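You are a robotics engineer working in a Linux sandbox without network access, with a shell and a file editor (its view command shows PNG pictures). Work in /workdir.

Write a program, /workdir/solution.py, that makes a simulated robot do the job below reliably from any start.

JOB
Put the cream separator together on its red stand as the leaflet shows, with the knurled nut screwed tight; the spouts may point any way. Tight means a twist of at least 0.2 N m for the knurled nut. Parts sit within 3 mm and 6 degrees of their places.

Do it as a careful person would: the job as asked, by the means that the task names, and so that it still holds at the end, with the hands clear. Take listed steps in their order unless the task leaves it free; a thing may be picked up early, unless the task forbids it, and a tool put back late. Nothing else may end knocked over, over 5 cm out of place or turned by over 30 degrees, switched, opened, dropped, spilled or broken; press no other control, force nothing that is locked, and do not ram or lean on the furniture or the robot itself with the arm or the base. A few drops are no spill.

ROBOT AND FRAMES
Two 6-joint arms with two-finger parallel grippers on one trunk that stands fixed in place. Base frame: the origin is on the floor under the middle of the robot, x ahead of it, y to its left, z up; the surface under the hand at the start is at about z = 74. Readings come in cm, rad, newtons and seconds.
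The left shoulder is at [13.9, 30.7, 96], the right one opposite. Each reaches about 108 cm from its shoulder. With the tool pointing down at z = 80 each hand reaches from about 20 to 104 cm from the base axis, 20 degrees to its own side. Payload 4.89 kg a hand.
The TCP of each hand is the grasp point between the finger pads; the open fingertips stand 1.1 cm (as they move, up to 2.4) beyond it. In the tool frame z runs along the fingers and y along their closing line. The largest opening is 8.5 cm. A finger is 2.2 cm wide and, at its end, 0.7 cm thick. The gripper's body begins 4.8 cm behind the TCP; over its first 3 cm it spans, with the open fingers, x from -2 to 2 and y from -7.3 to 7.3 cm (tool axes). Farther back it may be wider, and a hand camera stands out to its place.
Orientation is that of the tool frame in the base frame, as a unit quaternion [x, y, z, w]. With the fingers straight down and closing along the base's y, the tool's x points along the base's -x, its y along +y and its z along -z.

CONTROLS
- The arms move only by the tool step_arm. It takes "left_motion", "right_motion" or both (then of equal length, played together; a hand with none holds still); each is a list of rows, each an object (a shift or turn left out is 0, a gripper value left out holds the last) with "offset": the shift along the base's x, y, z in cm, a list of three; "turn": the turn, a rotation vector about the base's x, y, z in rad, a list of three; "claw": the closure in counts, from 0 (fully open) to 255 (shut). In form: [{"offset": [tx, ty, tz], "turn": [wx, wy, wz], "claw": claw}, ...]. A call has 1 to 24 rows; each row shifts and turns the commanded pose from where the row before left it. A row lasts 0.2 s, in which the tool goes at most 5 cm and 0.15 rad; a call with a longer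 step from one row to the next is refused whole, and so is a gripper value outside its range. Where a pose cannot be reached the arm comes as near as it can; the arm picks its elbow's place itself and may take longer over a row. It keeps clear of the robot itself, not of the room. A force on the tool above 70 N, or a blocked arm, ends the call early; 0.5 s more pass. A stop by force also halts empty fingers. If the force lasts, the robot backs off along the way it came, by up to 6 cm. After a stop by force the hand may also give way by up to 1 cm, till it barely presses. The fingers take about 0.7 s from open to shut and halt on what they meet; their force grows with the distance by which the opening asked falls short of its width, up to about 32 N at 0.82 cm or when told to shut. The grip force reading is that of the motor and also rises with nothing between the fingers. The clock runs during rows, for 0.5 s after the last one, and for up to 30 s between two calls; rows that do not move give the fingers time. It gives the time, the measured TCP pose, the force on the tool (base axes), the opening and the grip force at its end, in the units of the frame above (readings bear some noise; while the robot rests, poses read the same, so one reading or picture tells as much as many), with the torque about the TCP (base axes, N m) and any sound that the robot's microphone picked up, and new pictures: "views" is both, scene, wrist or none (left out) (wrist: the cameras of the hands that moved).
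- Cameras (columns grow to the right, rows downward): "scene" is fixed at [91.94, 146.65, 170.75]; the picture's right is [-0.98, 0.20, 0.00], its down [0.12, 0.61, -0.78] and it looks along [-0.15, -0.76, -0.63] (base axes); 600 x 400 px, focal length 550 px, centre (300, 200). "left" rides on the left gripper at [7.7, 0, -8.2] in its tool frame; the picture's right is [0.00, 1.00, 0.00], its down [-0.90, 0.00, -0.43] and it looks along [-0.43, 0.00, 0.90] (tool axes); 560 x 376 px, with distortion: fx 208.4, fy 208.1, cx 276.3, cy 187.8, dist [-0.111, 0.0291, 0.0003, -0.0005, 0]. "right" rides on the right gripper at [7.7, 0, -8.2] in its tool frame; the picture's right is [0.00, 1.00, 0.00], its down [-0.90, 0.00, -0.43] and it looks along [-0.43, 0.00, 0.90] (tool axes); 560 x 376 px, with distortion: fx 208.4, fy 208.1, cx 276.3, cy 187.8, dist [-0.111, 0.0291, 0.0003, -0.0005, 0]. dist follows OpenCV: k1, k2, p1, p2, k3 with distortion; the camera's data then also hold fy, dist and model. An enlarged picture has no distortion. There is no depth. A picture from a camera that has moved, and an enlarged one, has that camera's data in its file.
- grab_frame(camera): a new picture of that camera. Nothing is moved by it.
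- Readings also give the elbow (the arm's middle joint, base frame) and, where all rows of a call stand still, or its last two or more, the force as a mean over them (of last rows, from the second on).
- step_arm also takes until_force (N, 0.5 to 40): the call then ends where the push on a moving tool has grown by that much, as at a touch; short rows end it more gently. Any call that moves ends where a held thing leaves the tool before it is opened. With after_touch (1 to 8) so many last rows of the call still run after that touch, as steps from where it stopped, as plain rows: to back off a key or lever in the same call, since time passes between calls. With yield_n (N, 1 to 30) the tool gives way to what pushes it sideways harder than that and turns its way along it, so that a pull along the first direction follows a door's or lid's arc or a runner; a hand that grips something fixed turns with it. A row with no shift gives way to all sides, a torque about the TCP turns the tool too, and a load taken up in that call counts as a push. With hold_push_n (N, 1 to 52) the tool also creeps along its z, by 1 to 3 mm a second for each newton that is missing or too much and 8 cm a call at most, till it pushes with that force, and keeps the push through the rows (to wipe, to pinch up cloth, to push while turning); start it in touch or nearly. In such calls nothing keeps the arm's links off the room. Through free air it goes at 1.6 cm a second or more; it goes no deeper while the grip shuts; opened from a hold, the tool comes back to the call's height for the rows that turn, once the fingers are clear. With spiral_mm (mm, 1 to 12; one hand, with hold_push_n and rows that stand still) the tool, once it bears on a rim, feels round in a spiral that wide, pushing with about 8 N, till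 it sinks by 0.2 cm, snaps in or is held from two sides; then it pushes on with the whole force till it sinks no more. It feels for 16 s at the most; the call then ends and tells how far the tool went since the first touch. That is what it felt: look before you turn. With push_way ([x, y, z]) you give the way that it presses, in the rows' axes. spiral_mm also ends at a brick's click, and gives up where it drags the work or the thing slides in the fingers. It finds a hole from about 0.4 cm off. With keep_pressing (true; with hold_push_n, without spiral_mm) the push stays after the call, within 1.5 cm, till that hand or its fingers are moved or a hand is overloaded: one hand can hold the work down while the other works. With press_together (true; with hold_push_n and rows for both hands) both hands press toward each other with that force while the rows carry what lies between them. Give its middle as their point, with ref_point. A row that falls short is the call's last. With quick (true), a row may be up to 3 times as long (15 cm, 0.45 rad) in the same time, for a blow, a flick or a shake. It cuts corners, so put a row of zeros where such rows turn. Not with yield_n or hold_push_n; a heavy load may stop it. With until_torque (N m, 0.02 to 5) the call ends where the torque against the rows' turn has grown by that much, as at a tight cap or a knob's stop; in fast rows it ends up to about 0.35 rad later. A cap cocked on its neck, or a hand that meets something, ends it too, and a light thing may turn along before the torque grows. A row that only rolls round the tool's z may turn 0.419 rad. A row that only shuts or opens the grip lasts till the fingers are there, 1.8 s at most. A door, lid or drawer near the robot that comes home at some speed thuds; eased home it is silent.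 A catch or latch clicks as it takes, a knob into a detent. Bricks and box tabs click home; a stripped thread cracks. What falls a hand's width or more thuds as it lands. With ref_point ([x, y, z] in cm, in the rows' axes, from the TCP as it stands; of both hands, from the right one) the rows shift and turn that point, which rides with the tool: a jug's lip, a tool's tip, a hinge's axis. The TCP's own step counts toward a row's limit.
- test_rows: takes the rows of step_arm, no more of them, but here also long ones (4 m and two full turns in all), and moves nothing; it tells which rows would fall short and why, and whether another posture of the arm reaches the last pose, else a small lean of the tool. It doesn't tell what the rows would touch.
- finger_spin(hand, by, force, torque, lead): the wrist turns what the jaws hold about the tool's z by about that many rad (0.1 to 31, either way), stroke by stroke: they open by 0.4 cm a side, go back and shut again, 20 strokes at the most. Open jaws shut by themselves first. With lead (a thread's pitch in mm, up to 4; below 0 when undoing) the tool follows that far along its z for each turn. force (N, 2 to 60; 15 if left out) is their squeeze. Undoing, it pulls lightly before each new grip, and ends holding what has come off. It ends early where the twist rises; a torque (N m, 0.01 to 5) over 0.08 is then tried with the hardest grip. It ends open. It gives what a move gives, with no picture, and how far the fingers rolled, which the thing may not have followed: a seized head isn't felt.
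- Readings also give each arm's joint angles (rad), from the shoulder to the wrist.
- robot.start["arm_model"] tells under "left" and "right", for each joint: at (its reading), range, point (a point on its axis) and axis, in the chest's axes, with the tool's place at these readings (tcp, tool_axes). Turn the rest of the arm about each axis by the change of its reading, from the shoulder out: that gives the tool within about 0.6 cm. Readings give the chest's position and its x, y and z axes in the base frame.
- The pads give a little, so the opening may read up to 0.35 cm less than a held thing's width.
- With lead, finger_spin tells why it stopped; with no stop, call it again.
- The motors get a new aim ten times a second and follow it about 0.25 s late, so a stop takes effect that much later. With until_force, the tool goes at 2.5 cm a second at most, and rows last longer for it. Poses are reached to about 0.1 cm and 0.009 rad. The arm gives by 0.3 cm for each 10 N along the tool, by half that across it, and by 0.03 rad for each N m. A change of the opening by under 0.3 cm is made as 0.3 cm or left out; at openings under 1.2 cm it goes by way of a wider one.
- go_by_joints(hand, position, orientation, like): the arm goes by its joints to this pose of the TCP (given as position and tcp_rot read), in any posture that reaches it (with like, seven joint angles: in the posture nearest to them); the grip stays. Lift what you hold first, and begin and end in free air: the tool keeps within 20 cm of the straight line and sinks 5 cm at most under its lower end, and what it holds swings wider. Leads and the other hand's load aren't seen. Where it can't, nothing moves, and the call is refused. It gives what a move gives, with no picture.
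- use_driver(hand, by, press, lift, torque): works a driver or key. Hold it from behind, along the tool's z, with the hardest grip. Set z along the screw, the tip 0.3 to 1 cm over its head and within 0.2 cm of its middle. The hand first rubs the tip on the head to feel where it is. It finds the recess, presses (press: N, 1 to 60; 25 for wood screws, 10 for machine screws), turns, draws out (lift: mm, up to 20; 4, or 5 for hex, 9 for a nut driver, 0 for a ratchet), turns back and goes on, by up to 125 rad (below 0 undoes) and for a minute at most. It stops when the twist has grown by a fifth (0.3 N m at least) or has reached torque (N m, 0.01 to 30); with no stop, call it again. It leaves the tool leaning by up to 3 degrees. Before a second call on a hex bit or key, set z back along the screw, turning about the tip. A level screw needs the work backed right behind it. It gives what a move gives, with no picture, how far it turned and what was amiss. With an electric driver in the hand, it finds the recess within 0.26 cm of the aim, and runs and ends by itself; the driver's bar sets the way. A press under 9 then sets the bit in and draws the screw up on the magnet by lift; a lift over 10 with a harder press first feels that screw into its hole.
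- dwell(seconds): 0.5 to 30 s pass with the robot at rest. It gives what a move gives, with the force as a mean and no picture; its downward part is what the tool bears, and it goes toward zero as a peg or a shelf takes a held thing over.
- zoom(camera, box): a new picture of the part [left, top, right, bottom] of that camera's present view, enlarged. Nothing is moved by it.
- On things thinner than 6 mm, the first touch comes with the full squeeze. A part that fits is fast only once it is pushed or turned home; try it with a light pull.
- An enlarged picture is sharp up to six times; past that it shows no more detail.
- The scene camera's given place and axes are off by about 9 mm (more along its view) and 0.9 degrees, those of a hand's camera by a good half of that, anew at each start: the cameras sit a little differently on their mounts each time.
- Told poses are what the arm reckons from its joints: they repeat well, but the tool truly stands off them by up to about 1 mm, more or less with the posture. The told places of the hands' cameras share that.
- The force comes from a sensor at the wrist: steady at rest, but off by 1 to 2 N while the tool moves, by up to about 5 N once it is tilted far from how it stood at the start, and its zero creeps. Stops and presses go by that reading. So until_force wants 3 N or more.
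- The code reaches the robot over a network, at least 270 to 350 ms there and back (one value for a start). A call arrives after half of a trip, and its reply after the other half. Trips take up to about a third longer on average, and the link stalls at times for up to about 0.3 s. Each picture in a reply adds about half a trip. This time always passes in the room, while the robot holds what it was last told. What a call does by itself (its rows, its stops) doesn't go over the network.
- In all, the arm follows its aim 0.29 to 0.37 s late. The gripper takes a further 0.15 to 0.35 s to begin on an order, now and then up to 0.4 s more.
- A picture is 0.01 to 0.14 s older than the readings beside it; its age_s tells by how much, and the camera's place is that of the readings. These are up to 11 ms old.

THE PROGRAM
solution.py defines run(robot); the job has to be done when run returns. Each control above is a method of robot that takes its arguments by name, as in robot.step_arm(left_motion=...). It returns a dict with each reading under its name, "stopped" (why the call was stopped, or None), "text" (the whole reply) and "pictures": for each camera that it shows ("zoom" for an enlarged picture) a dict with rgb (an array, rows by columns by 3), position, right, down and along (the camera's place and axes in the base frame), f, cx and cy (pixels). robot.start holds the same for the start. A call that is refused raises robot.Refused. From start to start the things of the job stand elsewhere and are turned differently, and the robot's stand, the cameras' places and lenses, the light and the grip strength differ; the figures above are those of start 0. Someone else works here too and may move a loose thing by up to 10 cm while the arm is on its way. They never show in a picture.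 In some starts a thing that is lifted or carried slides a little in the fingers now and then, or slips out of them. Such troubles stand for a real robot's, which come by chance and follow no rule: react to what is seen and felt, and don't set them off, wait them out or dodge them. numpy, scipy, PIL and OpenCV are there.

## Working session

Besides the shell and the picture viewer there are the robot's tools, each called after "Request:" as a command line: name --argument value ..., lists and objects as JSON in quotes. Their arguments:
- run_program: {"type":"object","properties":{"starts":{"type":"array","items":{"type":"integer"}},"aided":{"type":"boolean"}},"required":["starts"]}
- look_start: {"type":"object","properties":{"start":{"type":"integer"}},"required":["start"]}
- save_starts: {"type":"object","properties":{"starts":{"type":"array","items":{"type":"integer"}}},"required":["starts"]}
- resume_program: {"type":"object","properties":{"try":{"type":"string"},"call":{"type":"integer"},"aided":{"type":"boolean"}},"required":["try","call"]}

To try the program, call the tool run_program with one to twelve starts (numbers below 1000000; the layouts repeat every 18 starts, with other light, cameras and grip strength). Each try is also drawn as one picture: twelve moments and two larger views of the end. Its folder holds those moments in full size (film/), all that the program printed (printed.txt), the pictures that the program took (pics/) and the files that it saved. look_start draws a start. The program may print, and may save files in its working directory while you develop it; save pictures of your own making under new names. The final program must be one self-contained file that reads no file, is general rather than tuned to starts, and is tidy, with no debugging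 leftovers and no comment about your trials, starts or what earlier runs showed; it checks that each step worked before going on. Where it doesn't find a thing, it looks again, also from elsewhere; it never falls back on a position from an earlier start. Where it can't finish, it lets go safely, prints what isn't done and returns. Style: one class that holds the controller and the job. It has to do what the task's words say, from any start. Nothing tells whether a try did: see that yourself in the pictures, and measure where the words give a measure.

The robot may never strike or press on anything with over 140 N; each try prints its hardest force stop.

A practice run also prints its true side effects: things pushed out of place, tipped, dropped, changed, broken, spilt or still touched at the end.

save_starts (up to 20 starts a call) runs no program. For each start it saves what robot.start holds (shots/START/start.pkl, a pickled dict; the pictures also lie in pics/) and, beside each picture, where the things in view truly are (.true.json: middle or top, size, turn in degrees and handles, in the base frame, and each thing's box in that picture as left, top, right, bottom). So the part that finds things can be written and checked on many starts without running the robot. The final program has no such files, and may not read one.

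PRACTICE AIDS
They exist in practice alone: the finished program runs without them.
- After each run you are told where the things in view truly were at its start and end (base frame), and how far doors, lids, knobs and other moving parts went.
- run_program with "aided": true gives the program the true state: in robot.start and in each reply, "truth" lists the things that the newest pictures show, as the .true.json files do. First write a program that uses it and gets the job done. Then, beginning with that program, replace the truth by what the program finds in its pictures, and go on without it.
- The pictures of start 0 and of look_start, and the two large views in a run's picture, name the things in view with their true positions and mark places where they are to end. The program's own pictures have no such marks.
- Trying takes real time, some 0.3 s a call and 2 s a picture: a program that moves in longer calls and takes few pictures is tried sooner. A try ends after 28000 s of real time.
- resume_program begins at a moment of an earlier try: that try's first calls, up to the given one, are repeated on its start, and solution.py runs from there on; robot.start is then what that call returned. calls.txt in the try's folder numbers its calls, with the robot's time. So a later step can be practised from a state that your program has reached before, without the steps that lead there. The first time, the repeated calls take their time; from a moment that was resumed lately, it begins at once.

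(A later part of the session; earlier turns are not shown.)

```bash
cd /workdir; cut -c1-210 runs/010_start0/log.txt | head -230
```

```text
  7     8 leaflet 1.85 [49.91 42.28] 44.8
 18    27    fit stand q0.90 [69.92 32.83 73.69] d [ 0.17  0.08 -0.31] tilt [-0. -0.] 
 18    27    fit stand q0.90 [69.83 33.23 73.56] d [ 0.08  0.48 -0.44] tilt [-0. -0.] 
 18    27    fit stand q0.89 [70.01 32.83 73.6 ] d [ 0.26  0.08 -0.4 ] tilt [-0.  0.] 
 18    27    fit stand q0.90 [69.63 32.62 73.63] d [-0.12 -0.13 -0.37] tilt [-0.  0.] 
 18    27 calibrate True [69.67 32.92 74.  ] [-0.09 -0.21 -0.48 -0.25  0.41  0.  ]
 24    35 leaflet 1.57 [83.66 24.2 ] -136.0
 24    35 recognise cream sp 0.83 83.7,38.7|necked d 0.79 36.3,8.6|rubber r 0.72 61.4,5.4|knurled  0.72 58.8,-7.3|skimming 0.71 30.3,14.6|bowl bot 0.64 57.6,40.1|skim mil 0.64 112.0,45.6|bowl hoo 0.64 62.9,21.2
 24    35 ADD bowl bottom
 24    35   grip bowl bottom [57.62 40.14 82.62  0.26 -0.   -0.  ]
 26    50    fit bowl bottom q0.81 [57.5  40.19 73.99] d [-0.12  0.06 -0.01] tilt [-0. -0.] TRUE [57.4, 40.1] [74.0, 83.3] tilt 0
 28    55    play l 5 {'until_force': 8} [57.51 40.23 82.66] F [-0.1, 0.5, 0.9] T [-0.07, -0.01, 0.01] gap 4.51 
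 29    57    play l 1 {} [57.52 40.23 82.67] F [0.3, 0.1, 0.6] T [0.01, 0.0, 0.0] gap 1.56 
 32    62    fit bowl bottom q0.92 [69.67 32.99 86.72] d [-0.06  0.03 -0.03] tilt [-0.2  0.7] TRUE [69.7, 32.9] [86.7, 96.0] tilt 0
 34    68    play l 14 {'until_force': 5} [69.7  32.91 91.18] F [0.1, 0.1, -0.1] T [-0.01, -0.03, 0.0] gap 1.56 | STOP stopped in row 14 (left hand): the force on the tool changed by as much as was asked; the c
 34    68   lowered True foot over table 8.48 seat 8.50
 36    71    fit bowl bottom q0.84 [69.73 32.95 82.58] d [0.06 0.02 0.08] tilt [ 0.1 -0.2] TRUE [69.7, 32.9] [82.5, 91.8] tilt 0
 36    71   inspect bowl bottom True miss [0.06 0.02 0.08]
 36    71 ADD rubber ring
 36    71   grip rubber ring [63.28  2.24 78.07 -2.37 -0.    0.8 ]
 39    78    fit rubber ring q0.89 [61.55  5.48 75.99] d [ 0.12  0.04 -0.01] tilt [-0. -0.] TRUE [61.5, 5.4] [76.0, 76.3] tilt 0
 41    83    play l 4 {'until_force': 8} [63.4   2.24 78.11] F [0.5, -0.6, -0.7] T [0.09, -0.02, 0.02] gap 1.8 
 42    84    play l 1 {} [63.39  2.24 78.1 ] F [0.6, -0.7, -0.6] T [0.1, -0.01, 0.04] gap 0.48 
 46    94    fit rubber ring q0.81 [69.75 32.99 94.61] d [0.1  0.05 0.23] tilt [-1.7 -0.3] TRUE [69.8, 33.0] [94.4, 95.0] tilt 2
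 48   102    play l 19 {'until_force': 5} [71.53 35.98 86.17] F [-1.1, 0.4, 0.8] T [-0.02, -0.22, 0.01] gap 0.48 
 48   102   lowered False foot over table 10.18 seat 8.95
 50   105    fit rubber ring q0.70 [69.74 32.87 82.84] d [ 0.03 -0.07 -0.11] tilt [ 0.3 -0.4] TRUE [69.7, 32.9] [82.9, 83.2] tilt 0
 50   105   inspect rubber ring True miss [ 0.03 -0.07 -0.11]
 50   105 ADD skimming disc
 50   105   grip skimming disc [48.25 20.66 77.8  -0.   -0.    0.  ]
 52   108    fit skimming disc q0.82 [48.25 20.72 76.48] d [-0.    0.05  0.03] tilt [-0. -0.] TRUE [48.2, 20.7] [76.4, 78.5] tilt 0
 54   114    play l 6 {'until_force': 8} [48.2  20.73 77.77] F [0.1, 0.2, 0.6] T [-0.02, 0.01, 0.01] gap 7.2 
 55   116    play l 1 {} [48.2  20.73 77.79] F [0.3, 0.3, 0.8] T [-0.04, 0.05, 0.01] gap 5.71 
 58   122    fit skimming disc q0.92 [69.59 33.02 94.4 ] d [-0.07  0.02  0.01] tilt [ 1.  -0.3] TRUE [69.6, 33.0] [94.3, 96.5] tilt 1
 61   131    play l 18 {'until_force': 5} [69.72 32.99 87.33] F [-0.1, 0.0, 0.9] T [0.0, 0.0, 0.01] gap 5.71 
 61   131   lowered False foot over table 12.05 seat 9.90
 63   134    fit skimming disc q0.89 [69.69 32.96 83.95] d [-0.01  0.03  0.05] tilt [ 0.  -0.5] TRUE [69.6, 32.9] [83.9, 86.0] tilt 0
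 63   134   inspect skimming disc True miss [-0.01  0.03  0.05]
 63   134 ADD skimming disc
 63   134   grip skimming disc [42.2  26.69 77.8   0.26 -0.   -0.  ]
 65   137    fit skimming disc q0.86 [42.18 26.69 76.47] d [-0.02 -0.    0.02] tilt [-0. -0.] TRUE [42.2, 26.6] [76.4, 78.5] tilt 0
 67   143    play l 6 {'until_force': 8} [42.2  26.66 77.79] F [0.1, -0.2, 0.4] T [0.04, 0.01, 0.01] gap 7.2 
 68   145    play l 1 {} [42.19 26.67 77.81] F [0.1, 0.5, 0.4] T [-0.06, 0.0, 0.01] gap 5.71 
 71   151    fit skimming disc q0.86 [69.73 32.97 94.33] d [-0.05  0.01 -0.02] tilt [ 0.1 -0.5] TRUE [69.7, 32.9] [94.3, 96.4] tilt 0
 72   157    play l 17 {'until_force': 5} [69.71 32.9  87.42] F [0.2, 0.0, 0.6] T [0.02, 0.01, 0.0] gap 5.71 
 72   157   lowered False foot over table 12.09 seat 10.40
 74   160    fit skimming disc q0.90 [69.7  32.96 84.43] d [-0.    0.02  0.04] tilt [-0.1 -0.6] TRUE [69.6, 32.9] [84.4, 86.5] tilt 0
 74   160   inspect skimming disc True miss [-0.    0.02  0.04]
 74   160 ADD skimming disc
 74   160   grip skimming disc [42.3  14.58 77.8   0.    0.    0.  ]
 76   163    fit skimming disc q0.83 [42.24 14.67 76.48] d [-0.06  0.09  0.03] tilt [-0. -0.] TRUE [42.2, 14.6] [76.4, 78.5] tilt 0
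 78   169    play l 6 {'until_force': 8} [42.25 14.7  77.79] F [-0.3, 0.3, 0.3] T [-0.02, -0.05, 0.01] gap 7.2 
 79   172    play l 1 {} [42.24 14.7  77.81] F [-0.3, 0.3, 0.6] T [-0.03, -0.06, 0.02] gap 5.71 
 82   178    fit skimming disc q0.85 [69.73 32.92 94.47] d [-0.03  0.08  0.05] tilt [ 0.7 -0.5] TRUE [69.8, 32.9] [94.4, 96.5] tilt 1
 85   186    play l 17 {'until_force': 5} [69.79 32.97 87.45] F [-0.2, 0.2, 0.7] T [-0.03, 0.0, 0.01] gap 5.71 
 85   186   lowered False foot over table 12.19 seat 10.90
 87   189    fit skimming disc q0.90 [69.73 32.97 84.96] d [0.03 0.03 0.07] tilt [-0.2 -0.8] TRUE [69.7, 32.9] [84.9, 87.0] tilt 0
 87   189   inspect skimming disc True miss [0.03 0.03 0.07]
 87   189 ADD skimming disc
 87   189   grip skimming disc [36.28 20.59 77.8   0.26  0.   -0.  ]
 89   192    fit skimming disc q0.87 [36.22 20.65 76.48] d [-0.06  0.06  0.04] tilt [ 0. -0.] TRUE [36.2, 20.6] [76.4, 78.5] tilt 0
 91   198    play l 6 {'until_force': 8} [36.19 20.64 77.81] F [0.0, 0.2, 0.7] T [-0.02, 0.0, 0.01] gap 7.2 
 92   200    play l 1 {} [36.19 20.64 77.85] F [-0.2, 0.1, 0.7] T [-0.01, -0.03, 0.01] gap 5.71 
 95   207    fit skimming disc q0.83 [69.62 32.96 94.26] d [-0.11  0.06 -0.03] tilt [ 0.3 -0.6] TRUE [69.6, 32.9] [94.2, 96.3] tilt 1
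 97   214    play l 18 {'until_force': 5} [69.77 32.9  87.33] F [-0.4, 0.1, 0.6] T [-0.02, -0.06, 0.0] gap 5.71 
 97   214   lowered False foot over table 11.98 seat 11.40
 99   217    fit skimming disc q0.84 [69.78 32.92 85.42] d [ 0.08 -0.02  0.03] tilt [-0.2 -0.7] TRUE [69.7, 32.9] [85.4, 87.5] tilt 0
 99   217   inspect skimming disc True miss [ 0.08 -0.02  0.03]
 99   217 ADD skimming disc
 99   217   grip skimming disc [30.28 14.57 77.8  -0.26  0.   -0.  ]
101   220    fit skimming disc q0.81 [30.24 14.61 76.47] d [-0.05  0.04  0.02] tilt [-0. -0.] TRUE [30.2, 14.5] [76.4, 78.5] tilt 0
103   226    play l 6 {'until_force': 8} [30.32 14.58 77.86] F [-0.1, 0.4, 0.5] T [-0.04, -0.03, 0.01] gap 7.2 
104   229    play l 1 {} [30.33 14.57 77.87] F [-0.8, 0.5, 3.3] T [-0.04, -0.02, 0.0] gap 5.76 
107   236    fit skimming disc q0.86 [69.74 32.99 94.41] d [-0.06  0.04  0.05] tilt [ 0.5 -0.5] TRUE [69.7, 32.9] [94.3, 96.5] tilt 1
110   244    play l 17 {'until_force': 5} [69.8  32.84 87.7 ] F [-0.5, 0.3, 0.4] T [0.0, -0.01, 0.01] gap 5.76 
110   244   lowered False foot over table 12.36 seat 11.90
112   247    fit skimming disc q0.88 [69.78 32.89 85.93] d [ 0.07 -0.04  0.04] tilt [-0.2 -0.7] TRUE [69.7, 32.8] [85.9, 87.9] tilt 0
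112   247   inspect skimming disc True miss [ 0.07 -0.04  0.04]
112   247 ADD necked disc
112   247   grip necked disc [36.28  8.57 81.1  -0.26  0.    0.  ]
114   251    fit necked disc q0.91 [36.31  8.59 76.44] d [ 0.04  0.02 -0.01] tilt [-0. -0.] TRUE [36.3, 8.6] [76.4, 80.0] tilt 0
116   256    play l 5 {'until_force': 8} [36.35  8.59 81.11] F [0.0, 0.7, 0.5] T [-0.1, -0.02, 0.0] gap 4.56 
117   258    play l 1 {} [36.35  8.59 81.12] F [-0.2, 0.8, 0.2] T [-0.1, -0.02, 0.0] gap 2.28 
120   265    fit necked disc q0.85 [69.58 33.03 94.49] d [-0.12  0.09  0.08] tilt [-0.2  0. ] TRUE [69.6, 33.0] [94.4, 98.0] tilt 0
123   274    play l 18 {'until_force': 5} [69.83 32.89 91.05] F [-0.5, 0.1, 1.1] T [-0.03, -0.05, -0.01] gap 2.23 | STOP stopped in row 18 (left hand): the force on the tool changed by as much as was asked; the
123   274   lowered True foot over table 12.46 seat 12.40
125   276    fit necked disc q0.79 [69.73 32.99 86.47] d [0.03 0.05 0.08] tilt [-0.1 -0.3] TRUE [69.8, 32.9] [86.4, 89.9] tilt 0
125   276   inspect necked disc True miss [0.03 0.05 0.08]
125   276 ADD bowl hood
125   276   grip bowl hood [62.89 21.21 82.24  0.   -0.   -0.  ]
127   279    fit bowl hood q0.89 [62.96 21.24 73.96] d [ 0.07  0.02 -0.03] tilt [-0. -0.] TRUE [62.9, 21.2] [74.0, 81.2] tilt 0
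129   284    play l 4 {'until_force': 8} [62.96 21.28 82.23] F [0.0, 0.8, 0.6] T [-0.1, -0.02, 0.0] gap 5.23 
130   286    play l 1 {} [62.96 21.29 82.24] F [0.1, 0.8, 0.5] T [-0.08, 0.0, 0.01] gap 3.17 
133   293    fit bowl hood q0.84 [69.68 33.03 94.37] d [-0.07  0.12  0.03] tilt [ 0.1 -0.5] TRUE [69.6, 33.0] [94.4, 101.6] tilt 0
136   303    play l 21 {'until_force': 5} [69.86 32.97 91.43] F [-0.3, 0.3, 0.6] T [-0.05, -0.05, 0.01] gap 3.17 | STOP stopped in row 20 (left hand): the force on the tool changed by as much as was asked; the 
136   303   lowered True foot over table 9.20 seat 9.25
138   305    fit bowl hood q0.88 [69.79 33.04 83.11] d [ 0.09  0.11 -0.13] tilt [-0.1 -0.2] TRUE [69.7, 33.0] [83.2, 90.4] tilt 0
138   305   inspect bowl hood True miss [ 0.09  0.11 -0.13]
138   305 ADD knurled nut
138   305   grip knurled nut [58.76 -7.29 76.61  0.26  0.    0.  ]
140   310    fit knurled nut q0.81 [58.98 -7.15 74.01] d [0.23 0.14 0.02] tilt [ 0. -0.] TRUE [59.0, -7.2] [74.0, 75.2] tilt 0
142   314    play l 4 {'until_force': 8} [58.97 -7.18 76.56] F [0.1, 0.0, 0.3] T [0.0, 0.0, -0.01] gap 4.92 
143   316    play l 1 {} [58.96 -7.17 76.57] F [-0.1, 0.4, 0.1] T [-0.03, -0.01, 0.0] gap 2.93 
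146   323    fit knurled nut q0.89 [69.78 32.97 94.37] d [ 0.06  0.03 -0.09] tilt [ 0.5 -1.5] TRUE [69.7, 32.9] [94.4, 95.7] tilt 0
149   329    play l 14 {'until_force': 5} [69.69 32.95 93.86] F [0.6, 0.8, 0.9] T [-0.13, 0.07, 0.0] gap 2.88 | STOP stopped in row 8 (left hand): the force on the tool changed by as much as was asked; the comm
149   329   lowered True foot over table 17.22 seat 16.45
151   331    fit knurled nut q0.86 [69.7  32.98 91.32] d [0.   0.04 0.02] tilt [-0.5 -0.9] TRUE [69.6, 32.9] [91.3, 92.5] tilt 0
151   331   inspect knurled nut True miss [0.   0.04 0.87]
151   331 TIGHTEN
153   341    play r 8 {'until_force': 10} [69.5  32.96 85.65] F [0.8, 2.1, 1.5] T [-0.13, 0.25, -0.32] gap 8.52 
154   343    play r 1 {} [69.48 32.96 85.65] F [0.8, 2.1, 1.5] T [-0.15, 0.24, -0.36] gap 7.13 
155   346    play r 10 {'until_force': 14} [69.49 33.03 85.65] F [1.9, 1.4, 14.3] T [-0.26, 0.37, -0.33] gap 7.13 
157   354    play l 4 {'until_force': 8} [69.69 32.95 93.2 ] F [0.0, 0.7, 0.9] T [-0.09, 0.0, 0.0] gap 4.39 
158   356    play l 1 {} [69.68 32.92 93.25] F [0.8, 0.0, 2.9] T [-0.07, 0.01, 0.0] gap 3.0 
160   362    play l 20 {'until_torque': 0.35} [69.71 32.95 93.09] F [-1.2, 1.1, 2.5] T [-0.06, 0.03, 0.03] gap 3.0 
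162   369    play l 1 {} [69.7  32.91 93.01] F [0.9, 0.6, 0.1] T [-0.05, 0.01, 0.0] gap 2.93 
163   374    play l 20 {'until_torque': 0.35} [69.68 32.94 92.87] F [0.9, 0.6, -2.4] T [-0.04, -0.05, 0.01] gap 2.93 
165   382    play l 1 {} [69.79 32.9  93.01] F [0.9, 0.7, 0.5] T [-0.04, 0.01, -0.01] gap 2.93 
166   387    play l 20 {'until_torque': 0.35} [69.79 32.97 92.84] F [0.6, 0.8, -2.6] T [-0.04, -0.09, 0.0] gap 2.88 
168   395    play l 1 {} [69.74 32.94 93.01] F [0.8, 0.8, 2.6] T [-0.12, 0.0, 0.0] gap 3.0 
169   400    play l 20 {'until_torque': 0.35} [69.7  32.95 92.85] F [1.4, 0.2, 0.5] T [0.01, 0.04, 0.03] gap 3.0 
171   407    play l 1 {} [69.72 32.92 92.99] F [0.7, 1.0, 0.2] T [-0.05, -0.05, 0.0] gap 2.95 
172   412    play l 20 {'until_torque': 0.35} [69.73 32.96 92.86] F [1.0, 0.0, 0.1] T [0.17, -0.04, 0.03] gap 2.93 
174   418    play l 1 {} [69.69 32.91 93.01] F [-2.6, 1.0, 2.4] T [-0.03, 0.06, -0.02] gap 2.95 
175   423    play l 20 {'until_torque': 0.35} [69.72 32.93 92.86] F [-1.8, 0.9, -0.1] T [0.1, 0.04, 0.03] gap 2.88 
177   429    play l 1 {} [69.7  32.93 92.97] F [0.4, 0.7, 0.1] T [0.02, -0.07, 0.02] gap 3.0 
178   432    play l 20 {'until_torque': 0.35} [69.71 32.95 92.93] F [-0.4, 1.0, 0.6] T [-0.06, -0.1, 0.02] gap 2.88 | STOP stopped in row 12 (left hand): the torque grew by the amount asked; the commanded pose 
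180   438    play l 1 {} [69.7  32.94 92.94] F [0.1, -0.5, -0.1] T [-0.07, -0.02, -0.04] gap 3.0 
181   441    play l 20 {'until_torque': 0.35} [69.69 32.96 92.91] F [-0.5, 1.3, 0.3] T [-0.14, -0.04, -0.1] gap 2.95 | STOP stopped in row 7 (left hand): the torque grew by the amount asked; the commanded pose 
183   446    play l 1 {} [69.67 32.91 92.91] F [-0.5, -2.4, 0.8] T [-0.13, -0.02, 0.03] gap 3.0 
184   447    play l 20 {'until_torque': 0.35} [69.68 32.86 92.92] F [-0.1, 0.7, -0.1] T [-0.04, -0.06, -0.09] gap 2.95 | STOP stopped in row 3 (left hand): the torque grew by the amount asked; the commanded pos
186   452    play l 1 {} [69.67 32.87 92.91] F [-0.3, 0.5, 0.1] T [-0.07, -0.09, 0.12] gap 2.95 
187   453    play l 20 {'until_torque': 0.35} [69.68 32.86 92.91] F [0.2, 0.6, -0.1] T [-0.04, -0.03, -0.08] gap 2.93 | STOP stopped in row 3 (left hand): the torque grew by the amount asked; the commanded pose
191   460    fit knurled nut q0.86 [69.65 32.89 90.42] d [-0.05 -0.05 -0.03] tilt [0.5 0.3] TRUE [69.6, 32.8] [90.4, 91.6] tilt 0
191   460   inspect knurled nut True miss [-0.05 -0.05 -0.03]
193   467    play r 8 {'until_force': 10} [69.34 33.03 85.66] F [1.9, 1.4, 1.6] T [-0.1, 0.29, -0.23] gap 8.52 
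194   469    play r 1 {} [69.39 33.   85.7 ] F [2.1, 1.8, 1.6] T [-0.12, 0.26, -0.29] gap 7.08 
195   472    play r 10 {'until_force': 14} [69.45 33.   85.72] F [1.6, 1.8, 2.5] T [-0.14, 0.28, -0.31] gap 7.08 | STOP stopped in row 10 (right hand): the force on the tool changed by as much as was asked; the
197   477    play l 4 {'until_force': 8} [69.7  32.93 93.25] F [-0.2, 0.4, 0.4] T [-0.05, -0.03, 0.01] gap 4.44 
198   479    play l 1 {} [69.7  32.92 93.24] F [0.2, 0.3, 0.7] T [-0.14, 0.04, -0.06] gap 2.95 
200   482    play l 20 {'until_torque': 0.35} [69.72 32.84 93.14] F [-0.2, 0.6, 0.4] T [-0.05, -0.05, -0.06] gap 2.93 | STOP stopped in row 3 (left hand): the torque grew by the amount asked; the commanded pose
202   486    play l 1 {} [69.74 32.88 93.15] F [0.2, 1.8, 0.5] T [-0.07, -0.06, 0.09] gap 2.95 
203   488    play l 20 {'until_torque': 0.35} [69.72 32.82 93.15] F [0.1, 0.7, 0.5] T [-0.1, 0.02, -0.01] gap 2.93 | STOP stopped in row 3 (left hand): the torque grew by the amount asked; the commanded pose is
205   492    play l 1 {} [69.72 32.84 93.16] F [0.6, 1.3, 0.4] T [0.08, -0.02, -0.08] gap 2.95 
206   493    play l 20 {'until_torque': 0.35} [69.73 32.85 93.16] F [0.6, 1.7, 0.0] T [-0.1, -0.03, -0.23] gap 3.0 | STOP stopped in row 2 (left hand): the torque grew by the amount asked; the commanded pose is
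208   497    play l 1 {} [69.73 32.83 93.16] F [-0.4, -0.1, 0.1] T [-0.05, -0.08, 0.06] gap 2.95 
209   504    play l 20 {'until_torque': 0.35} [69.7  32.85 93.12] F [-0.1, 0.6, 0.2] T [0.0, -0.04, 0.19] gap 3.0 
211   511    play l 1 {} [69.71 32.83 93.13] F [-0.3, -0.1, 0.5] T [-0.1, -0.01, 0.02] gap 2.95 
212   514    play l 20 {'until_torque': 0.35} [69.67 32.83 93.12] F [-0.5, 0.6, 0.0] T [-0.04, -0.05, -0.03] gap 2.93 | STOP stopped in row 6 (left hand): the torque grew by the amount asked; the commanded pose
214   518    play l 1 {} [69.67 32.84 93.13] F [-0.2, -0.2, 0.7] T [-0.16, -0.02, 0.03] gap 2.95 
215   526    play l 20 {'until_torque': 0.35} [69.66 32.84 93.05] F [0.2, 0.0, 0.1] T [-0.03, 0.01, 0.2] gap 3.0 
217   533    play l 1 {} [69.65 32.82 93.13] F [0.4, 1.8, 0.1] T [0.07, -0.06, 0.03] gap 2.95 
218   534    play l 20 {'until_torque': 0.35} [69.65 32.84 93.13] F [0.4, 1.3, 0.1] T [-0.01, -0.06, -0.17] gap 2.95 | STOP stopped in row 2 (left hand): the torque grew by the amount asked; the commanded pose 
220   538    play l 1 {} [69.65 32.84 93.14] F [-0.3, -0.3, 0.5] T [-0.15, -0.01, 0.14] gap 2.95 
221   540    play l 20 {'until_torque': 0.35} [69.65 32.83 93.13] F [0.0, 0.3, 0.1] T [0.0, -0.06, -0.06] gap 2.93 | STOP stopped in row 3 (left hand): the torque grew by the amount asked; the commanded pose is
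223   544    play l 1 {} [69.65 32.83 93.14] F [-0.2, -0.2, 0.2] T [-0.09, -0.01, 0.03] gap 2.93 
224   545    play l 20 {'until_torque': 0.35} [69.66 32.84 93.13] F [0.7, 1.0, 0.0] T [-0.04, 0.03, -0.13] gap 2.95 | STOP stopped in row 2 (left hand): the torque grew by the amount asked; the commanded pose i
226   549    play l 1 {} [69.66 32.84 93.14] F [-0.5, -0.7, 0.3] T [0.03, -0.08, 0.24] gap 2.93 
227   550    play l 20 {'until_torque': 0.35} [69.67 32.85 93.14] F [0.5, 0.8, 0.0] T [-0.03, 0.03, -0.11] gap 2.95 | STOP stopped in row 2 (left hand): the torque grew by the amount asked; the commanded pose i
230   555    fit knurled nut q0.82 [69.64 32.88 90.44] d [-0.06 -0.06 -0.  ] tilt [0.3 0.3] TRUE [69.6, 32.8] [90.4, 91.6] tilt 0
230   555   inspect knurled nut True miss [-0.06 -0.06 -0.  ]
231   560 ADD skim milk spout
231   560   grip skim milk spout [111.39  50.89  82.05   3.05   0.     0.95]
233   564    fit skim milk spout q0.94 [111.21  46.01  74.  ] d [-0.74  0.44  0.01] tilt [-0.  0.] TRUE [108.9, 44.1] [74.0, 81.1] tilt 0
234   564   grip skim milk spout [108.27  41.59  82.38   2.71   0.     0.6 ]
236   567    fit skim milk spout q0.97 [111.28  46.01  74.02] d [ 0.07 -0.01  0.02] tilt [0. 0.] TRUE [108.9, 44.1] [74.0, 81.1] tilt 0
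237   567   grip skim milk spout [111.18  51.35  82.07   2.97  -0.     0.95]
239   570    fit skim milk spout q0.94 [111.22  46.03  74.02] d [-0.06  0.02  0.01] tilt [-0.  0.] TRUE [108.9, 44.1] [74.0, 81.1] tilt 0
242   576    play l 4 {'until_force': 8} [111.19  51.4   82.1 ] F [1.0, -0.3, -0.6] T [0.0, 0.03, -0.03] gap 1.97 
243   578    play l 1 {} [111.19  51.42  82.13] F [0.8, 0.8, 0.5] T [0.05, -0.08, -0.08] gap 0.67 
246   586    fit skim milk spout q0.84 [69.32 32.62 95.2 ] d [-0.24 -0.28  0.75] tilt [-3.9  2.9] TRUE [66.6, 32.3] [94.1, 103.7] tilt 7
249   596    play l 22 {'until_force': 5} [72.23 37.43 90.29] F [1.3, 0.5, 0.6] T [0.1, 0.06, -0.09] gap 0.67 | STOP stopped in row 18 (left hand): the force on the tool changed by as much as was asked; the com
249   596   lowered True foot over table 8.53 seat 8.10
251   598    fit skim milk spout q0.92 [69.68 33.   82.14] d [0.   0.07 0.05] tilt [-0.   0.5] TRUE [66.8, 32.4] [82.1, 89.2] tilt 0
251   598   inspect skim milk spout True miss [0.   0.07 0.05]
251   598 ADD cream spout
251   598   grip cream spout [88.79 37.37 78.17  1.31 -0.   -0.  ]
253   603    fit cream spout q0.91 [83.64 38.89 74.01] d [-0.03  0.15  0.02] tilt [ 0. -0.] TRUE [85.5, 40.4] [74.0, 77.3] tilt 0
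256   608    play l 4 {'until_force': 8} [88.79 37.48 78.22] F [-0.1, 0.4, 0.5] T [-0.05, -0.02, 0.01] gap 2.21 
257   610    play l 1 {} [88.79 37.48 78.22] F [0.4, 0.2, 0.3] T [-0.06, -0.01, 0.01] gap 0.6 
260   616    fit cream spout q0.87 [69.78 33.04 94.67] d [0.05 0.02 0.21] tilt [0.4 2.4] TRUE [71.6, 34.5] [94.3, 98.1] tilt 2
263   623    play l 16 {'until_force': 5} [74.66 31.54 92.72] F [0.5, 0.6, 0.8] T [-0.1, 0.05, 0.0] gap 0.6 | STOP stopped in row 15 (left hand): the force on the tool changed by as much as was asked; the comma
263   623   lowered True foot over table 14.49 seat 14.40
265   626    fit cream spout q0.83 [69.93 32.87 88.6 ] d [ 0.21 -0.13  0.21] tilt [1.  1.4] TRUE [71.8, 34.3] [88.3, 92.1] tilt 2
265   626   inspect cream spout True miss [ 0.21 -0.13  0.21]
265   626 ADD float chamber
265   626   grip float chamber [72.01 58.27 79.27  1.31 -0.    0.  ]
267   629    fit float chamber q0.89 [77.08 56.85 73.96] d [-0.05 -0.05 -0.03] tilt [-0. -0.] TRUE [77.0, 56.8] [74.0, 78.7] tilt 0
269   634    play l 4 {'until_force': 8} [72.02 58.25 79.21] F [-0.1, 0.2, 0.2] T [-0.03, -0.02, 0.01] gap 2.21 
270   636    play l 1 {} [72.02 58.24 79.19] F [-0.3, 0.4, 0.9] T [-0.01, 0.11, 0.01] gap 0.65 
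273   643    fit float chamber q0.88 [70.17 32.92 94.62] d [0.22 0.1  0.24] tilt [ 0.1 -2.6] TRUE [70.0, 32.8] [94.3, 99.7] tilt 3
276   649    play l 13 {'until_force': 5} [64.72 32.78 96.52] F [0.1, 0.1, 0.9] T [-0.02, 0.08, 0.01] gap 0.65 | STOP stopped in row 10 (left hand): the force on the tool changed by as much as was asked; the co
276   649   lowered True foot over table 17.31 seat 16.85
278   651    fit float chamber q0.92 [70.   32.84 91.08] d [0.   0.02 0.24] tilt [1.2 0.7] TRUE [70.0, 32.7] [91.0, 96.1] tilt 2
278   651   inspect float chamber True miss [0.   0.02 0.24]
278   651 ADD float
278   651   grip float [66.18 44.77 77.88 -0.52  0.    0.  ]
280   658    fit float q0.78 [66.06 44.76 73.99] d [-0.11 -0.01 -0.01] tilt [ 0. -0.] TRUE [66.0, 44.8] [74.0, 76.8] tilt 0
282   663    play l 4 {'until_force': 8} [66.06 44.77 77.88] F [0.2, 0.2, 0.0] T [-0.02, 0.02, 0.02] gap 3.19 
283   665    play l 1 {} [66.06 44.78 77.89] F [0.3, 0.2, 0.0] T [-0.01, 0.04, 0.02] gap 1.37 
286   673    fit float q0.77 [70.11 32.86 98.2 ] d [ 0.03  0.12 -0.09] tilt [0.9 0.4] TRUE [70.0, 32.8] [98.3, 101.1] tilt 1
289   680    play l 16 {'until_force': 5} [70.01 32.73 96.59] F [0.4, 0.3, 0.5] T [-0.03, 0.02, 0.02] gap 1.37 | STOP stopped in row 14 (left hand): the force on the tool changed by as much as was asked; the co
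289   680   lowered True foot over table 18.61 seat 18.30
291   682    fit float q0.84 [70.04 32.78 92.53] d [-0.    0.01  0.24] tilt [0.5 1.3] TRUE [69.9, 32.7] [92.6, 95.6] tilt 2
291   682   inspect float True miss [-0.    0.01  0.24]
291   682 ADD milk tank
291   682   grip milk tank [86.23 59.73 81.83 -0.52  0.17 -0.  ]
293   687    fit milk tank q0.75 [90.7  67.51 73.98] d [-0.04 -0.02 -0.02] tilt [-0. -0.] TRUE [90.5, 67.5] [74.0, 81.9] tilt 0
295   693    play l 5 {'until_force': 8} [86.16 59.78 81.83] F [0.2, 0.0, -0.2] T [0.01, 0.01, 0.01] gap 2.45 
296   695    play l 1 {} [86.17 59.79 81.85] F [0.6, 0.0, 0.3] T [0.07, 0.06, -0.03] gap 0.31 
299   702    fit milk tank q0.87 [69.72 32.7  98.11] d [-0.25 -0.04 -0.05] tilt [-0.5 -0.2] TRUE [69.5, 32.7] [97.9, 106.1] tilt 1
302   707    play l 14 {'until_force': 5} [ 65.9   25.12 103.15] F [-0.2, 0.1, -2.1] T [-0.14, 0.05, 0.0] gap 0.31 | STOP stopped in row 5 (left hand): the force on the tool changed by as much as was asked; the
302   707   lowered True foot over table 21.28 seat 19.90
304   708    fit milk tank q0.88 [70.03 32.87 98.27] d [-0.05  0.01 -0.01] tilt [0.2 0.3] TRUE [69.9, 32.8] [98.2, 106.2] tilt 0
307   714    play l 14 {'until_force': 5} [ 65.85  25.05 103.12] F [0.1, 0.7, -2.5] T [-0.19, 0.12, 0.02] gap 0.31 | STOP stopped in row 5 (left hand): the force on the tool changed by as much as was asked; the
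307   714   lowered True foot over table 21.22 seat 19.90
309   715    fit milk tank q0.88 [70.07 32.79 98.31] d [-0.02  0.03  0.05] tilt [0.2 0.1] TRUE [69.9, 32.7] [98.3, 106.2] tilt 0
311   720    play l 14 {'until_force': 5} [ 65.86  25.06 102.94] F [-0.6, 0.7, -2.2] T [-0.17, 0.07, 0.04] gap 0.31 | STOP stopped in row 6 (left hand): the force on the tool changed by as much as was asked; th
311   720   lowered True foot over table 21.11 seat 19.90
313   721    fit milk tank q0.88 [70.12 32.79 98.24] d [-0.01  0.01  0.05] tilt [0.1 0.1] TRUE [69.9, 32.7] [98.2, 106.1] tilt 0
316   726    play l 14 {'until_force': 5} [ 65.7   25.17 102.94] F [-0.1, 0.0, -2.2] T [-0.13, 0.11, 0.01] gap 0.31 | STOP stopped in row 5 (left hand): the force on the tool changed by as much as was asked; th
316   726   lowered True foot over table 21.17 seat 19.90
318   728    fit milk tank q0.87 [70.   32.9  98.22] d [-0.01  0.01  0.04] tilt [ 0.1 -0. ] TRUE [69.8, 32.8] [98.1, 106.1] tilt 0
321   733    play l 14 {'until_force': 5} [ 65.75  24.99 102.94] F [0.2, 0.7, -1.9] T [-0.12, 0.11, 0.02] gap 0.31 | STOP stopped in row 5 (left hand): the force on the tool changed by as much as was asked; the
321   733   lowered True foot over table 21.19 seat 19.90
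323   735    fit milk tank q0.87 [69.95 32.62 98.09] d [ 0.02 -0.05 -0.09] tilt [-0.1  0.2] TRUE [69.8, 32.5] [98.0, 106.0] tilt 0
326   740    play l 14 {'until_force': 5} [ 66.05  25.21 103.63] F [0.2, 0.2, -2.8] T [-0.17, 0.09, 0.0] gap 0.31 | STOP stopped in row 4 (left hand): the force on the tool changed by as much as was asked; the 
326   740   lowered True foot over table 21.82 seat 19.90
328   741    fit milk tank q0.86 [70.23 32.99 98.25] d [-0.03  0.04 -0.03] tilt [0.4 0.3] TRUE [70.1, 32.9] [98.2, 106.2] tilt 0
330   745    play l 14 {'until_force': 5} [ 65.59  25.2  102.95] F [0.7, 0.1, -2.1] T [-0.16, 0.17, 0.01] gap 0.31 | STOP stopped in row 6 (left hand): the force on the tool changed by as much as was asked; the
```

View /workdir/runs/010_start0/film.png

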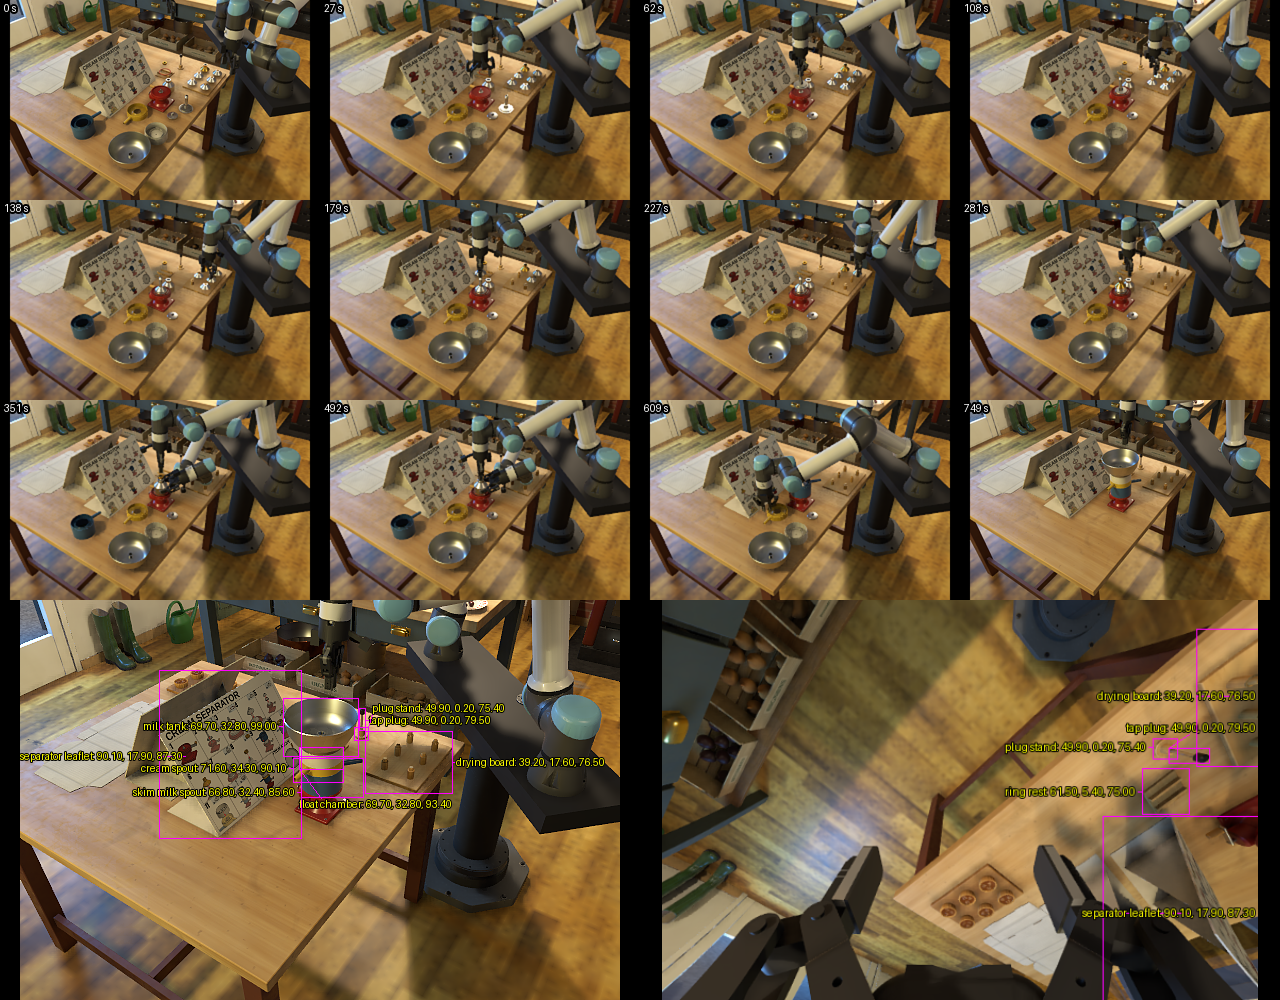

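```bash
cd /workdir
ls runs/010_start0 | grep -v '^f[0-9]'; sed -n '/TIGHTEN/,$p' runs/010_start1/log.txt | cut -c1-170; echo ======; sed -n '/ADD skim/,$p' runs/010_start8/log.txt | cut -c1-200| head -30; echo =====; sed -n '/ADD rubber/,$p' runs/010_start5/log.txt | cut -c1-200 | head -20; grep -h recognise runs/010_start*/log.txt
```

```text
calls.txt
film
film.png
fits.pkl
log.txt
pics
printed.txt
seen.pkl
solution.py
state024_bowlbottom.pkl
state036_rubberring.pkl
state050_skimmingdisc.pkl
state063_skimmingdisc.pkl
state074_skimmingdisc.pkl
state087_skimmingdisc.pkl
state099_skimmingdisc.pkl
state112_neckeddisc.pkl
state125_bowlhood.pkl
state138_knurlednut.pkl
state151_tighten.pkl
state231_skimmilkspout.pkl
state251_creamspout.pkl
state265_floatchamber.pkl
state278_float.pkl
state291_milktank.pkl
state332_end.pkl
 76   154 TIGHTEN
 78   164    play r 7 {'until_force': 10} [69.33 32.79 85.43] F [-4.7, -2.3, -0.6] T [0.12, -0.18, 0.36] gap 8.52 
 79   166    play r 1 {} [69.31 32.8  85.44] F [-5.1, -2.6, -0.9] T [0.15, -0.25, 0.37] gap 7.16 
 80   170    play r 10 {'until_force': 14} [69.31 32.8  85.44] F [-4.0, -1.8, 0.2] T [0.15, -0.23, 0.29] gap 7.16 | STOP stopped in row 10 (right hand): the force on the 
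 82   178    play l 4 {'until_force': 8} [69.48 32.78 93.11] F [-0.5, 0.5, -0.8] T [-0.07, -0.08, -0.02] gap 4.44 
 83   180    play l 1 {} [69.48 32.78 93.12] F [-0.5, 0.9, -0.7] T [-0.12, -0.08, 0.0] gap 3.0 
 85   186    play l 20 {'until_torque': 0.35} [69.51 32.81 92.98] F [-1.1, -0.7, 1.4] T [-0.21, -0.02, 0.03] gap 3.0 
 87   192    play l 1 {} [69.55 32.81 92.93] F [-0.3, 0.2, -1.8] T [-0.13, -0.04, -0.01] gap 2.88 
 88   198    play l 20 {'until_torque': 0.35} [69.55 32.81 92.84] F [0.7, 0.4, -1.4] T [0.0, 0.05, -0.02] gap 2.88 
 90   206    play l 1 {} [69.54 32.78 92.9 ] F [0.0, 2.1, -0.6] T [-0.12, -0.06, -0.02] gap 2.96 
 91   212    play l 20 {'until_torque': 0.35} [69.56 32.78 92.85] F [-0.4, 1.2, -2.4] T [-0.16, -0.09, -0.02] gap 2.96 
 93   219    play l 1 {} [69.57 32.76 92.88] F [-0.1, 1.3, -0.8] T [-0.08, -0.07, -0.01] gap 2.96 
 94   225    play l 20 {'until_torque': 0.35} [69.57 32.79 92.87] F [0.0, 1.0, -1.7] T [-0.12, -0.01, -0.02] gap 2.96 
 96   232    play l 1 {} [69.51 32.79 92.88] F [0.4, 1.6, -0.7] T [-0.14, -0.01, -0.02] gap 2.88 
 97   238    play l 20 {'until_torque': 0.35} [69.5  32.79 92.86] F [-0.2, 1.1, -2.4] T [-0.14, -0.02, -0.01] gap 2.88 
 99   245    play l 1 {} [69.54 32.81 92.94] F [0.5, 1.3, -1.4] T [-0.18, 0.06, -0.01] gap 3.0 
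100   251    play l 20 {'until_torque': 0.35} [69.54 32.8  92.9 ] F [-0.5, 1.1, -2.0] T [-0.11, -0.12, -0.02] gap 3.0 
102   259    play l 1 {} [69.56 32.79 93.01] F [-0.3, 1.4, 1.5] T [-0.14, -0.02, -0.01] gap 2.96 
103   264    play l 20 {'until_torque': 0.35} [69.56 32.79 92.86] F [1.2, 3.3, -1.3] T [-0.05, 0.02, 0.01] gap 2.92 
105   270    play l 1 {} [69.54 32.8  92.86] F [-0.4, 2.1, -1.2] T [-0.16, -0.09, 0.01] gap 2.92 
106   275    play l 20 {'until_torque': 0.35} [69.56 32.79 92.77] F [1.1, 1.8, -1.0] T [0.01, -0.02, 0.01] gap 2.88 
108   282    play l 1 {} [69.53 32.77 92.91] F [0.5, 2.0, -1.3] T [-0.1, -0.01, -0.01] gap 3.0 
109   288    play l 20 {'until_torque': 0.35} [69.54 32.79 92.86] F [-0.2, 0.9, -3.5] T [-0.15, -0.06, -0.02] gap 3.0 
111   295    play l 1 {} [69.55 32.8  92.91] F [0.1, 1.1, -1.4] T [-0.12, -0.05, -0.01] gap 2.96 
112   301    play l 20 {'until_torque': 0.35} [69.54 32.78 92.85] F [0.0, 0.9, -2.6] T [-0.11, 0.0, -0.01] gap 2.96 
116   311    fit knurled nut q0.79 [69.51 32.84 90.27] d [-0.03  0.01 -0.05] tilt [-0.2  0.1] TRUE [69.6, 32.8] [90.2, 91.4] tilt 0
116   311   inspect knurled nut True miss [-0.03  0.01 -0.05]
118   318    play r 8 {'until_force': 10} [69.3  32.83 85.43] F [-5.2, -1.8, -0.7] T [0.09, -0.26, 0.28] gap 8.52 
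119   320    play r 1 {} [69.34 32.83 85.43] F [-5.2, -2.3, -0.5] T [0.1, -0.23, 0.35] gap 7.16 
120   323    play r 10 {'until_force': 14} [69.33 32.82 85.43] F [-4.6, -2.0, 0.3] T [0.09, -0.19, 0.35] gap 7.16 | STOP stopped in row 10 (right hand): the force on the 
122   328    play l 4 {'until_force': 8} [69.52 32.85 93.13] F [-0.4, 1.2, -1.5] T [-0.17, -0.05, 0.01] gap 4.44 
123   330    play l 1 {} [69.51 32.82 93.15] F [-0.5, 0.1, -1.3] T [-0.2, -0.02, -0.02] gap 2.92 
125   335    play l 20 {'until_torque': 0.35} [69.59 32.89 92.97] F [0.4, 1.9, -1.7] T [-0.2, -0.01, -0.47] gap 2.88 | STOP stopped in row 18 (left hand): the torque grew
128   340    fit knurled nut q0.74 [69.55 32.82 90.2 ] d [ 0.   -0.02 -0.12] tilt [-0.  -0.2] TRUE [69.6, 32.9] [90.1, 91.3] tilt 0
128   340   inspect knurled nut True miss [ 0.   -0.02 -0.12]
129   346 PRINT The separator is put together.
129   346 END
======
 33    66 ADD skim milk spout
 33    66   grip skim milk spout [110.93  45.37  82.23   2.88   0.     0.8 ]
 36    76    fit skim milk spout q0.97 [113.16  50.2   74.01] d [-0.06  0.01  0.01] tilt [ 0. -0.] TRUE [111.0, 48.1] [74.0, 81.1] tilt 0
 37    76   grip skim milk spout [110.87  45.37  82.24   2.88  -0.     0.8 ]
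 39    79    fit skim milk spout q0.98 [113.15  50.16  74.02] d [-0.01 -0.03  0.01] tilt [ 0. -0.] TRUE [111.0, 48.1] [74.0, 81.1] tilt 0
 42    84    play l 4 {'until_force': 8} [110.84  45.36  82.22] F [0.2, 1.1, -0.8] T [-0.1, -0.03, -0.15] gap 1.89 
 43    86    play l 1 {} [110.83  45.34  82.25] F [0.2, 0.5, 0.1] T [-0.22, 0.0, -0.17] gap 0.64 
 45    90    play l 19 {} [95.99 45.   97.99] F [0.1, 1.9, -0.8] T [-0.18, -0.04, -0.22] gap 0.0 | STOP stopped in row 7 (left hand): the held thing left the tool; the commanded pose is now the measur
 45    90 PRINT Trying again: the skim milk spout slipped from the fingers
 49    98 recognise  MISSING ['skim milk spout']
 52   101 recognise  MISSING ['skim milk spout']
 55   105 recognise  MISSING ['skim milk spout']
 58   110 recognise skim mil 0.48 105.5,42.2 MISSING []
 58   110   grip skim milk spout [102.06  46.17  82.41  -2.53   0.     0.4 ]
 60   116    fit skim milk spout q0.93 [105.28  42.22  74.01] d [-0.26  0.02  0.01] tilt [-0. -0.] TRUE [102.7, 40.7] [74.0, 81.1] tilt 0
 61   116   grip skim milk spout [101.8   46.19  82.43  -2.53   0.     0.4 ]
 63   119    fit skim milk spout q0.93 [105.29  42.21  74.02] d [ 0.01 -0.02  0.01] tilt [-0. -0.] TRUE [102.7, 40.7] [74.0, 81.1] tilt 0
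 64   119   grip skim milk spout [101.81  46.18  82.44  -2.53   0.     0.4 ]
 66   122    fit skim milk spout q0.93 [105.29  42.21  74.04] d [0.   0.   0.01] tilt [-0. -0.] TRUE [102.7, 40.7] [74.0, 81.1] tilt 0
 69   128    play l 4 {'until_force': 8} [101.82  46.16  82.49] F [-0.1, 0.1, -0.4] T [0.02, -0.03, 0.02] gap 1.89 
 70   130    play l 1 {} [101.81  46.18  82.52] F [-0.2, 0.8, 0.9] T [0.14, -0.01, 0.03] gap 0.67 
 71   132 PRINT Trying again: there is no clear way for the left hand
 71   132 PRINT Trying again: there is no clear way for the left hand
 71   132 PRINT Trying again: there is no clear way for the left hand
 71   132 PRINT Trying again: there is no clear way for the left hand
 71   132 PRINT Trying again: there is no clear way for the left hand
 71   132 PRINT Trying again: there is no clear way for the left hand
 71   132 PRINT Not finished: the skim milk spout could not be fitted. Not fitted: skim milk spout, cream spout, float chamber, float, milk tank, tap plug.
 71   132 END
=====
 46    92 ADD rubber ring
 46    92   grip rubber ring [58.31  5.04 78.06  0.87  0.    0.8 ]
 48    96    fit rubber ring q0.88 [60.47  2.01 75.97] d [ 0.03 -0.02 -0.02] tilt [0. 0.] TRUE [60.4, 2.0] [76.0, 76.3] tilt 0
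 50   100    play l 4 {'until_force': 8} [58.34  5.03 78.07] F [1.5, -0.9, -0.1] T [0.07, 0.13, -0.05] gap 1.76 
 51   102    play l 1 {} [58.34  5.04 78.08] F [1.7, -1.0, 0.5] T [0.12, 0.12, -0.08] gap 0.48 
 54   108    fit rubber ring q0.77 [69.97 33.04 94.56] d [0.14 0.1  0.22] tilt [-1.7 -1.9] TRUE [69.9, 33.1] [94.3, 95.0] tilt 3
 56   117    play l 20 {'until_force': 5} [67.55 35.71 86.03] F [1.6, -1.3, 0.3] T [0.16, 0.12, -0.09] gap 0.48 
 56   117   lowered False foot over table 10.01 seat 8.95
 58   120    fit rubber ring q0.41 [69.69 32.88 82.98] d [-0.09  0.01  0.04] tilt [-0.   0.2] TRUE [69.6, 32.9] [82.9, 83.2] tilt 0
 59   120    fit rubber ring q0.80 [69.85 33.11 85.88] d [0.07 0.24 1.94] tilt [-5.8 12.3] TRUE [69.6, 32.9] [82.9, 83.2] tilt 0
 59   120   inspect rubber ring False miss [0.07 0.24 2.94]
 59   120 PRINT Trying again: the rubber ring is out of reach
 59   120 PRINT Trying again: the rubber ring is out of reach
 59   120 PRINT Trying again: the rubber ring is out of reach
 59   120 PRINT Trying again: the rubber ring is out of reach
 59   120 PRINT Trying again: the rubber ring is out of reach
 59   120 PRINT Trying again: the rubber ring is out of reach
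 59   120 PRINT Not finished: the rubber ring could not be fitted. Not fitted: rubber ring, skimming disc.
 59   120 END
 24    35 recognise cream sp 0.83 83.7,38.7|necked d 0.79 36.3,8.6|rubber r 0.72 61.4,5.4|knurled  0.72 58.8,-7.3|skimming 0.71 30.3,14.6|bowl bot 0.64 57.6,40.1|skim mil 0.64 112.0,45.6|bowl hoo 0.64 62.9,21.2|skimming 0.64 36.3,20.6|float ch 0.64 77.1,56.9|tap plug 0.63 49.8,0.1|skimming 0.63 42.2,26.7|milk tan 0.62 90.7,67.5|skimming 0.61 42.3,14.6|skimming 0.60 48.3,20.7|float 0.59 66.2,44.8 MISSING []
 24    35 recognise float ch 0.81 73.9,53.7|cream sp 0.80 85.8,43.4|knurled  0.75 63.5,-14.0|necked d 0.73 37.6,4.0|skimming 0.71 30.8,9.1|tap plug 0.69 54.4,-3.7|bowl bot 0.68 54.3,38.6|rubber r 0.68 61.8,2.9|bowl hoo 0.66 59.2,27.3|skimming 0.62 47.9,17.6|skimming 0.60 42.7,10.8|milk tan 0.59 91.6,67.4|float 0.59 65.6,43.9|skim mil 0.44 112.8,45.5 MISSING ['skimming disc', 'skimming disc']
 27    50 recognise  MISSING ['skimming disc', 'skimming disc']
 30    57 recognise  MISSING ['skimming disc', 'skimming disc']
 33    64 recognise skimming 0.61 41.1,22.7 MISSING ['skimming disc']
 36    68 recognise  MISSING ['skimming disc']
 39    75 recognise  MISSING ['skimming disc']
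 24    35 recognise cream sp 0.76 83.0,38.1|tap plug 0.74 50.3,-3.6|knurled  0.73 61.5,-14.5|necked d 0.72 37.0,2.8|float ch 0.69 77.2,55.6|rubber r 0.66 60.4,2.0|bowl hoo 0.65 64.0,22.3|bowl bot 0.65 52.8,32.1|skimming 0.63 30.6,8.3|skimming 0.61 42.6,9.2|skimming 0.61 48.1,15.6|skimming 0.61 36.2,14.7|float 0.59 57.6,42.7|milk tan 0.48 92.3,66.1 MISSING ['skimming disc', 'skim milk spout']
 27    51 recognise skim mil 0.50 108.2,55.1 MISSING ['skimming disc']
 30    58 recognise  MISSING ['skimming disc']
 33    64 recognise skimming 0.61 41.7,21.1 MISSING []
 24    37 recognise cream sp 0.84 85.9,43.4|float ch 0.81 75.1,52.9|knurled  0.76 61.6,-13.7|rubber r 0.74 59.0,5.5|necked d 0.74 37.8,3.2|tap plug 0.74 49.9,0.3|bowl hoo 0.73 61.7,22.2|skimming 0.71 37.9,15.2|skimming 0.71 43.9,9.2|bowl bot 0.69 50.4,30.8|float 0.65 65.8,41.8|skimming 0.64 31.9,9.2|milk tan 0.49 93.3,65.1|skim mil 0.43 113.2,50.2 MISSING ['skimming disc', 'skimming disc']
 27    53 recognise skimming 0.68 49.9,15.1 MISSING ['skimming disc']
 30    60 recognise  MISSING ['skimming disc']
 33    66 recognise skimming 0.66 44.0,21.2 MISSING []
 49    98 recognise  MISSING ['skim milk spout']
 52   101 recognise  MISSING ['skim milk spout']
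 55   105 recognise  MISSING ['skim milk spout']
 58   110 recognise skim mil 0.48 105.5,42.2 MISSING []
```

```bash
cd /workdir; sed -n '176,182p;207,210p' runs/010_start0/calls.txt | cut -c1-400; cat runs/010_start0/printed.txt | tail -5 | cut -c1-300; ls runs/010_start0/pics | head -5;  ls runs/010_start0/pics | wc -l; ls runs/010_start0/film
```

```text
176 427.8 s step_arm
177 429.3 s step_arm
178 432.4 s step_arm
179 435.6 s step_arm
180 437.9 s step_arm
181 440.7 s step_arm
182 443.3 s step_arm
207 494.7 s step_arm
208 496.9 s step_arm
209 504.3 s step_arm
210 508.8 s step_arm
Trying again: the milk tank is out of reach
Trying again: the milk tank is out of reach
Trying again: the milk tank is out of reach
Not finished: the milk tank could not be fitted. Not fitted: milk tank, tap plug.
                                                                                                                                                                                                                                                                                                            
000_left.json
000_left.png
000_right.json
000_right.png
000_scene.json
152
00_0s.png
01_27s.png
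02_62s.png
03_108s.png
04_138s.png
05_179s.png
06_227s.png
07_281s.png
08_351s.png
09_492s.png
10_609s.png
11_749s.png
```

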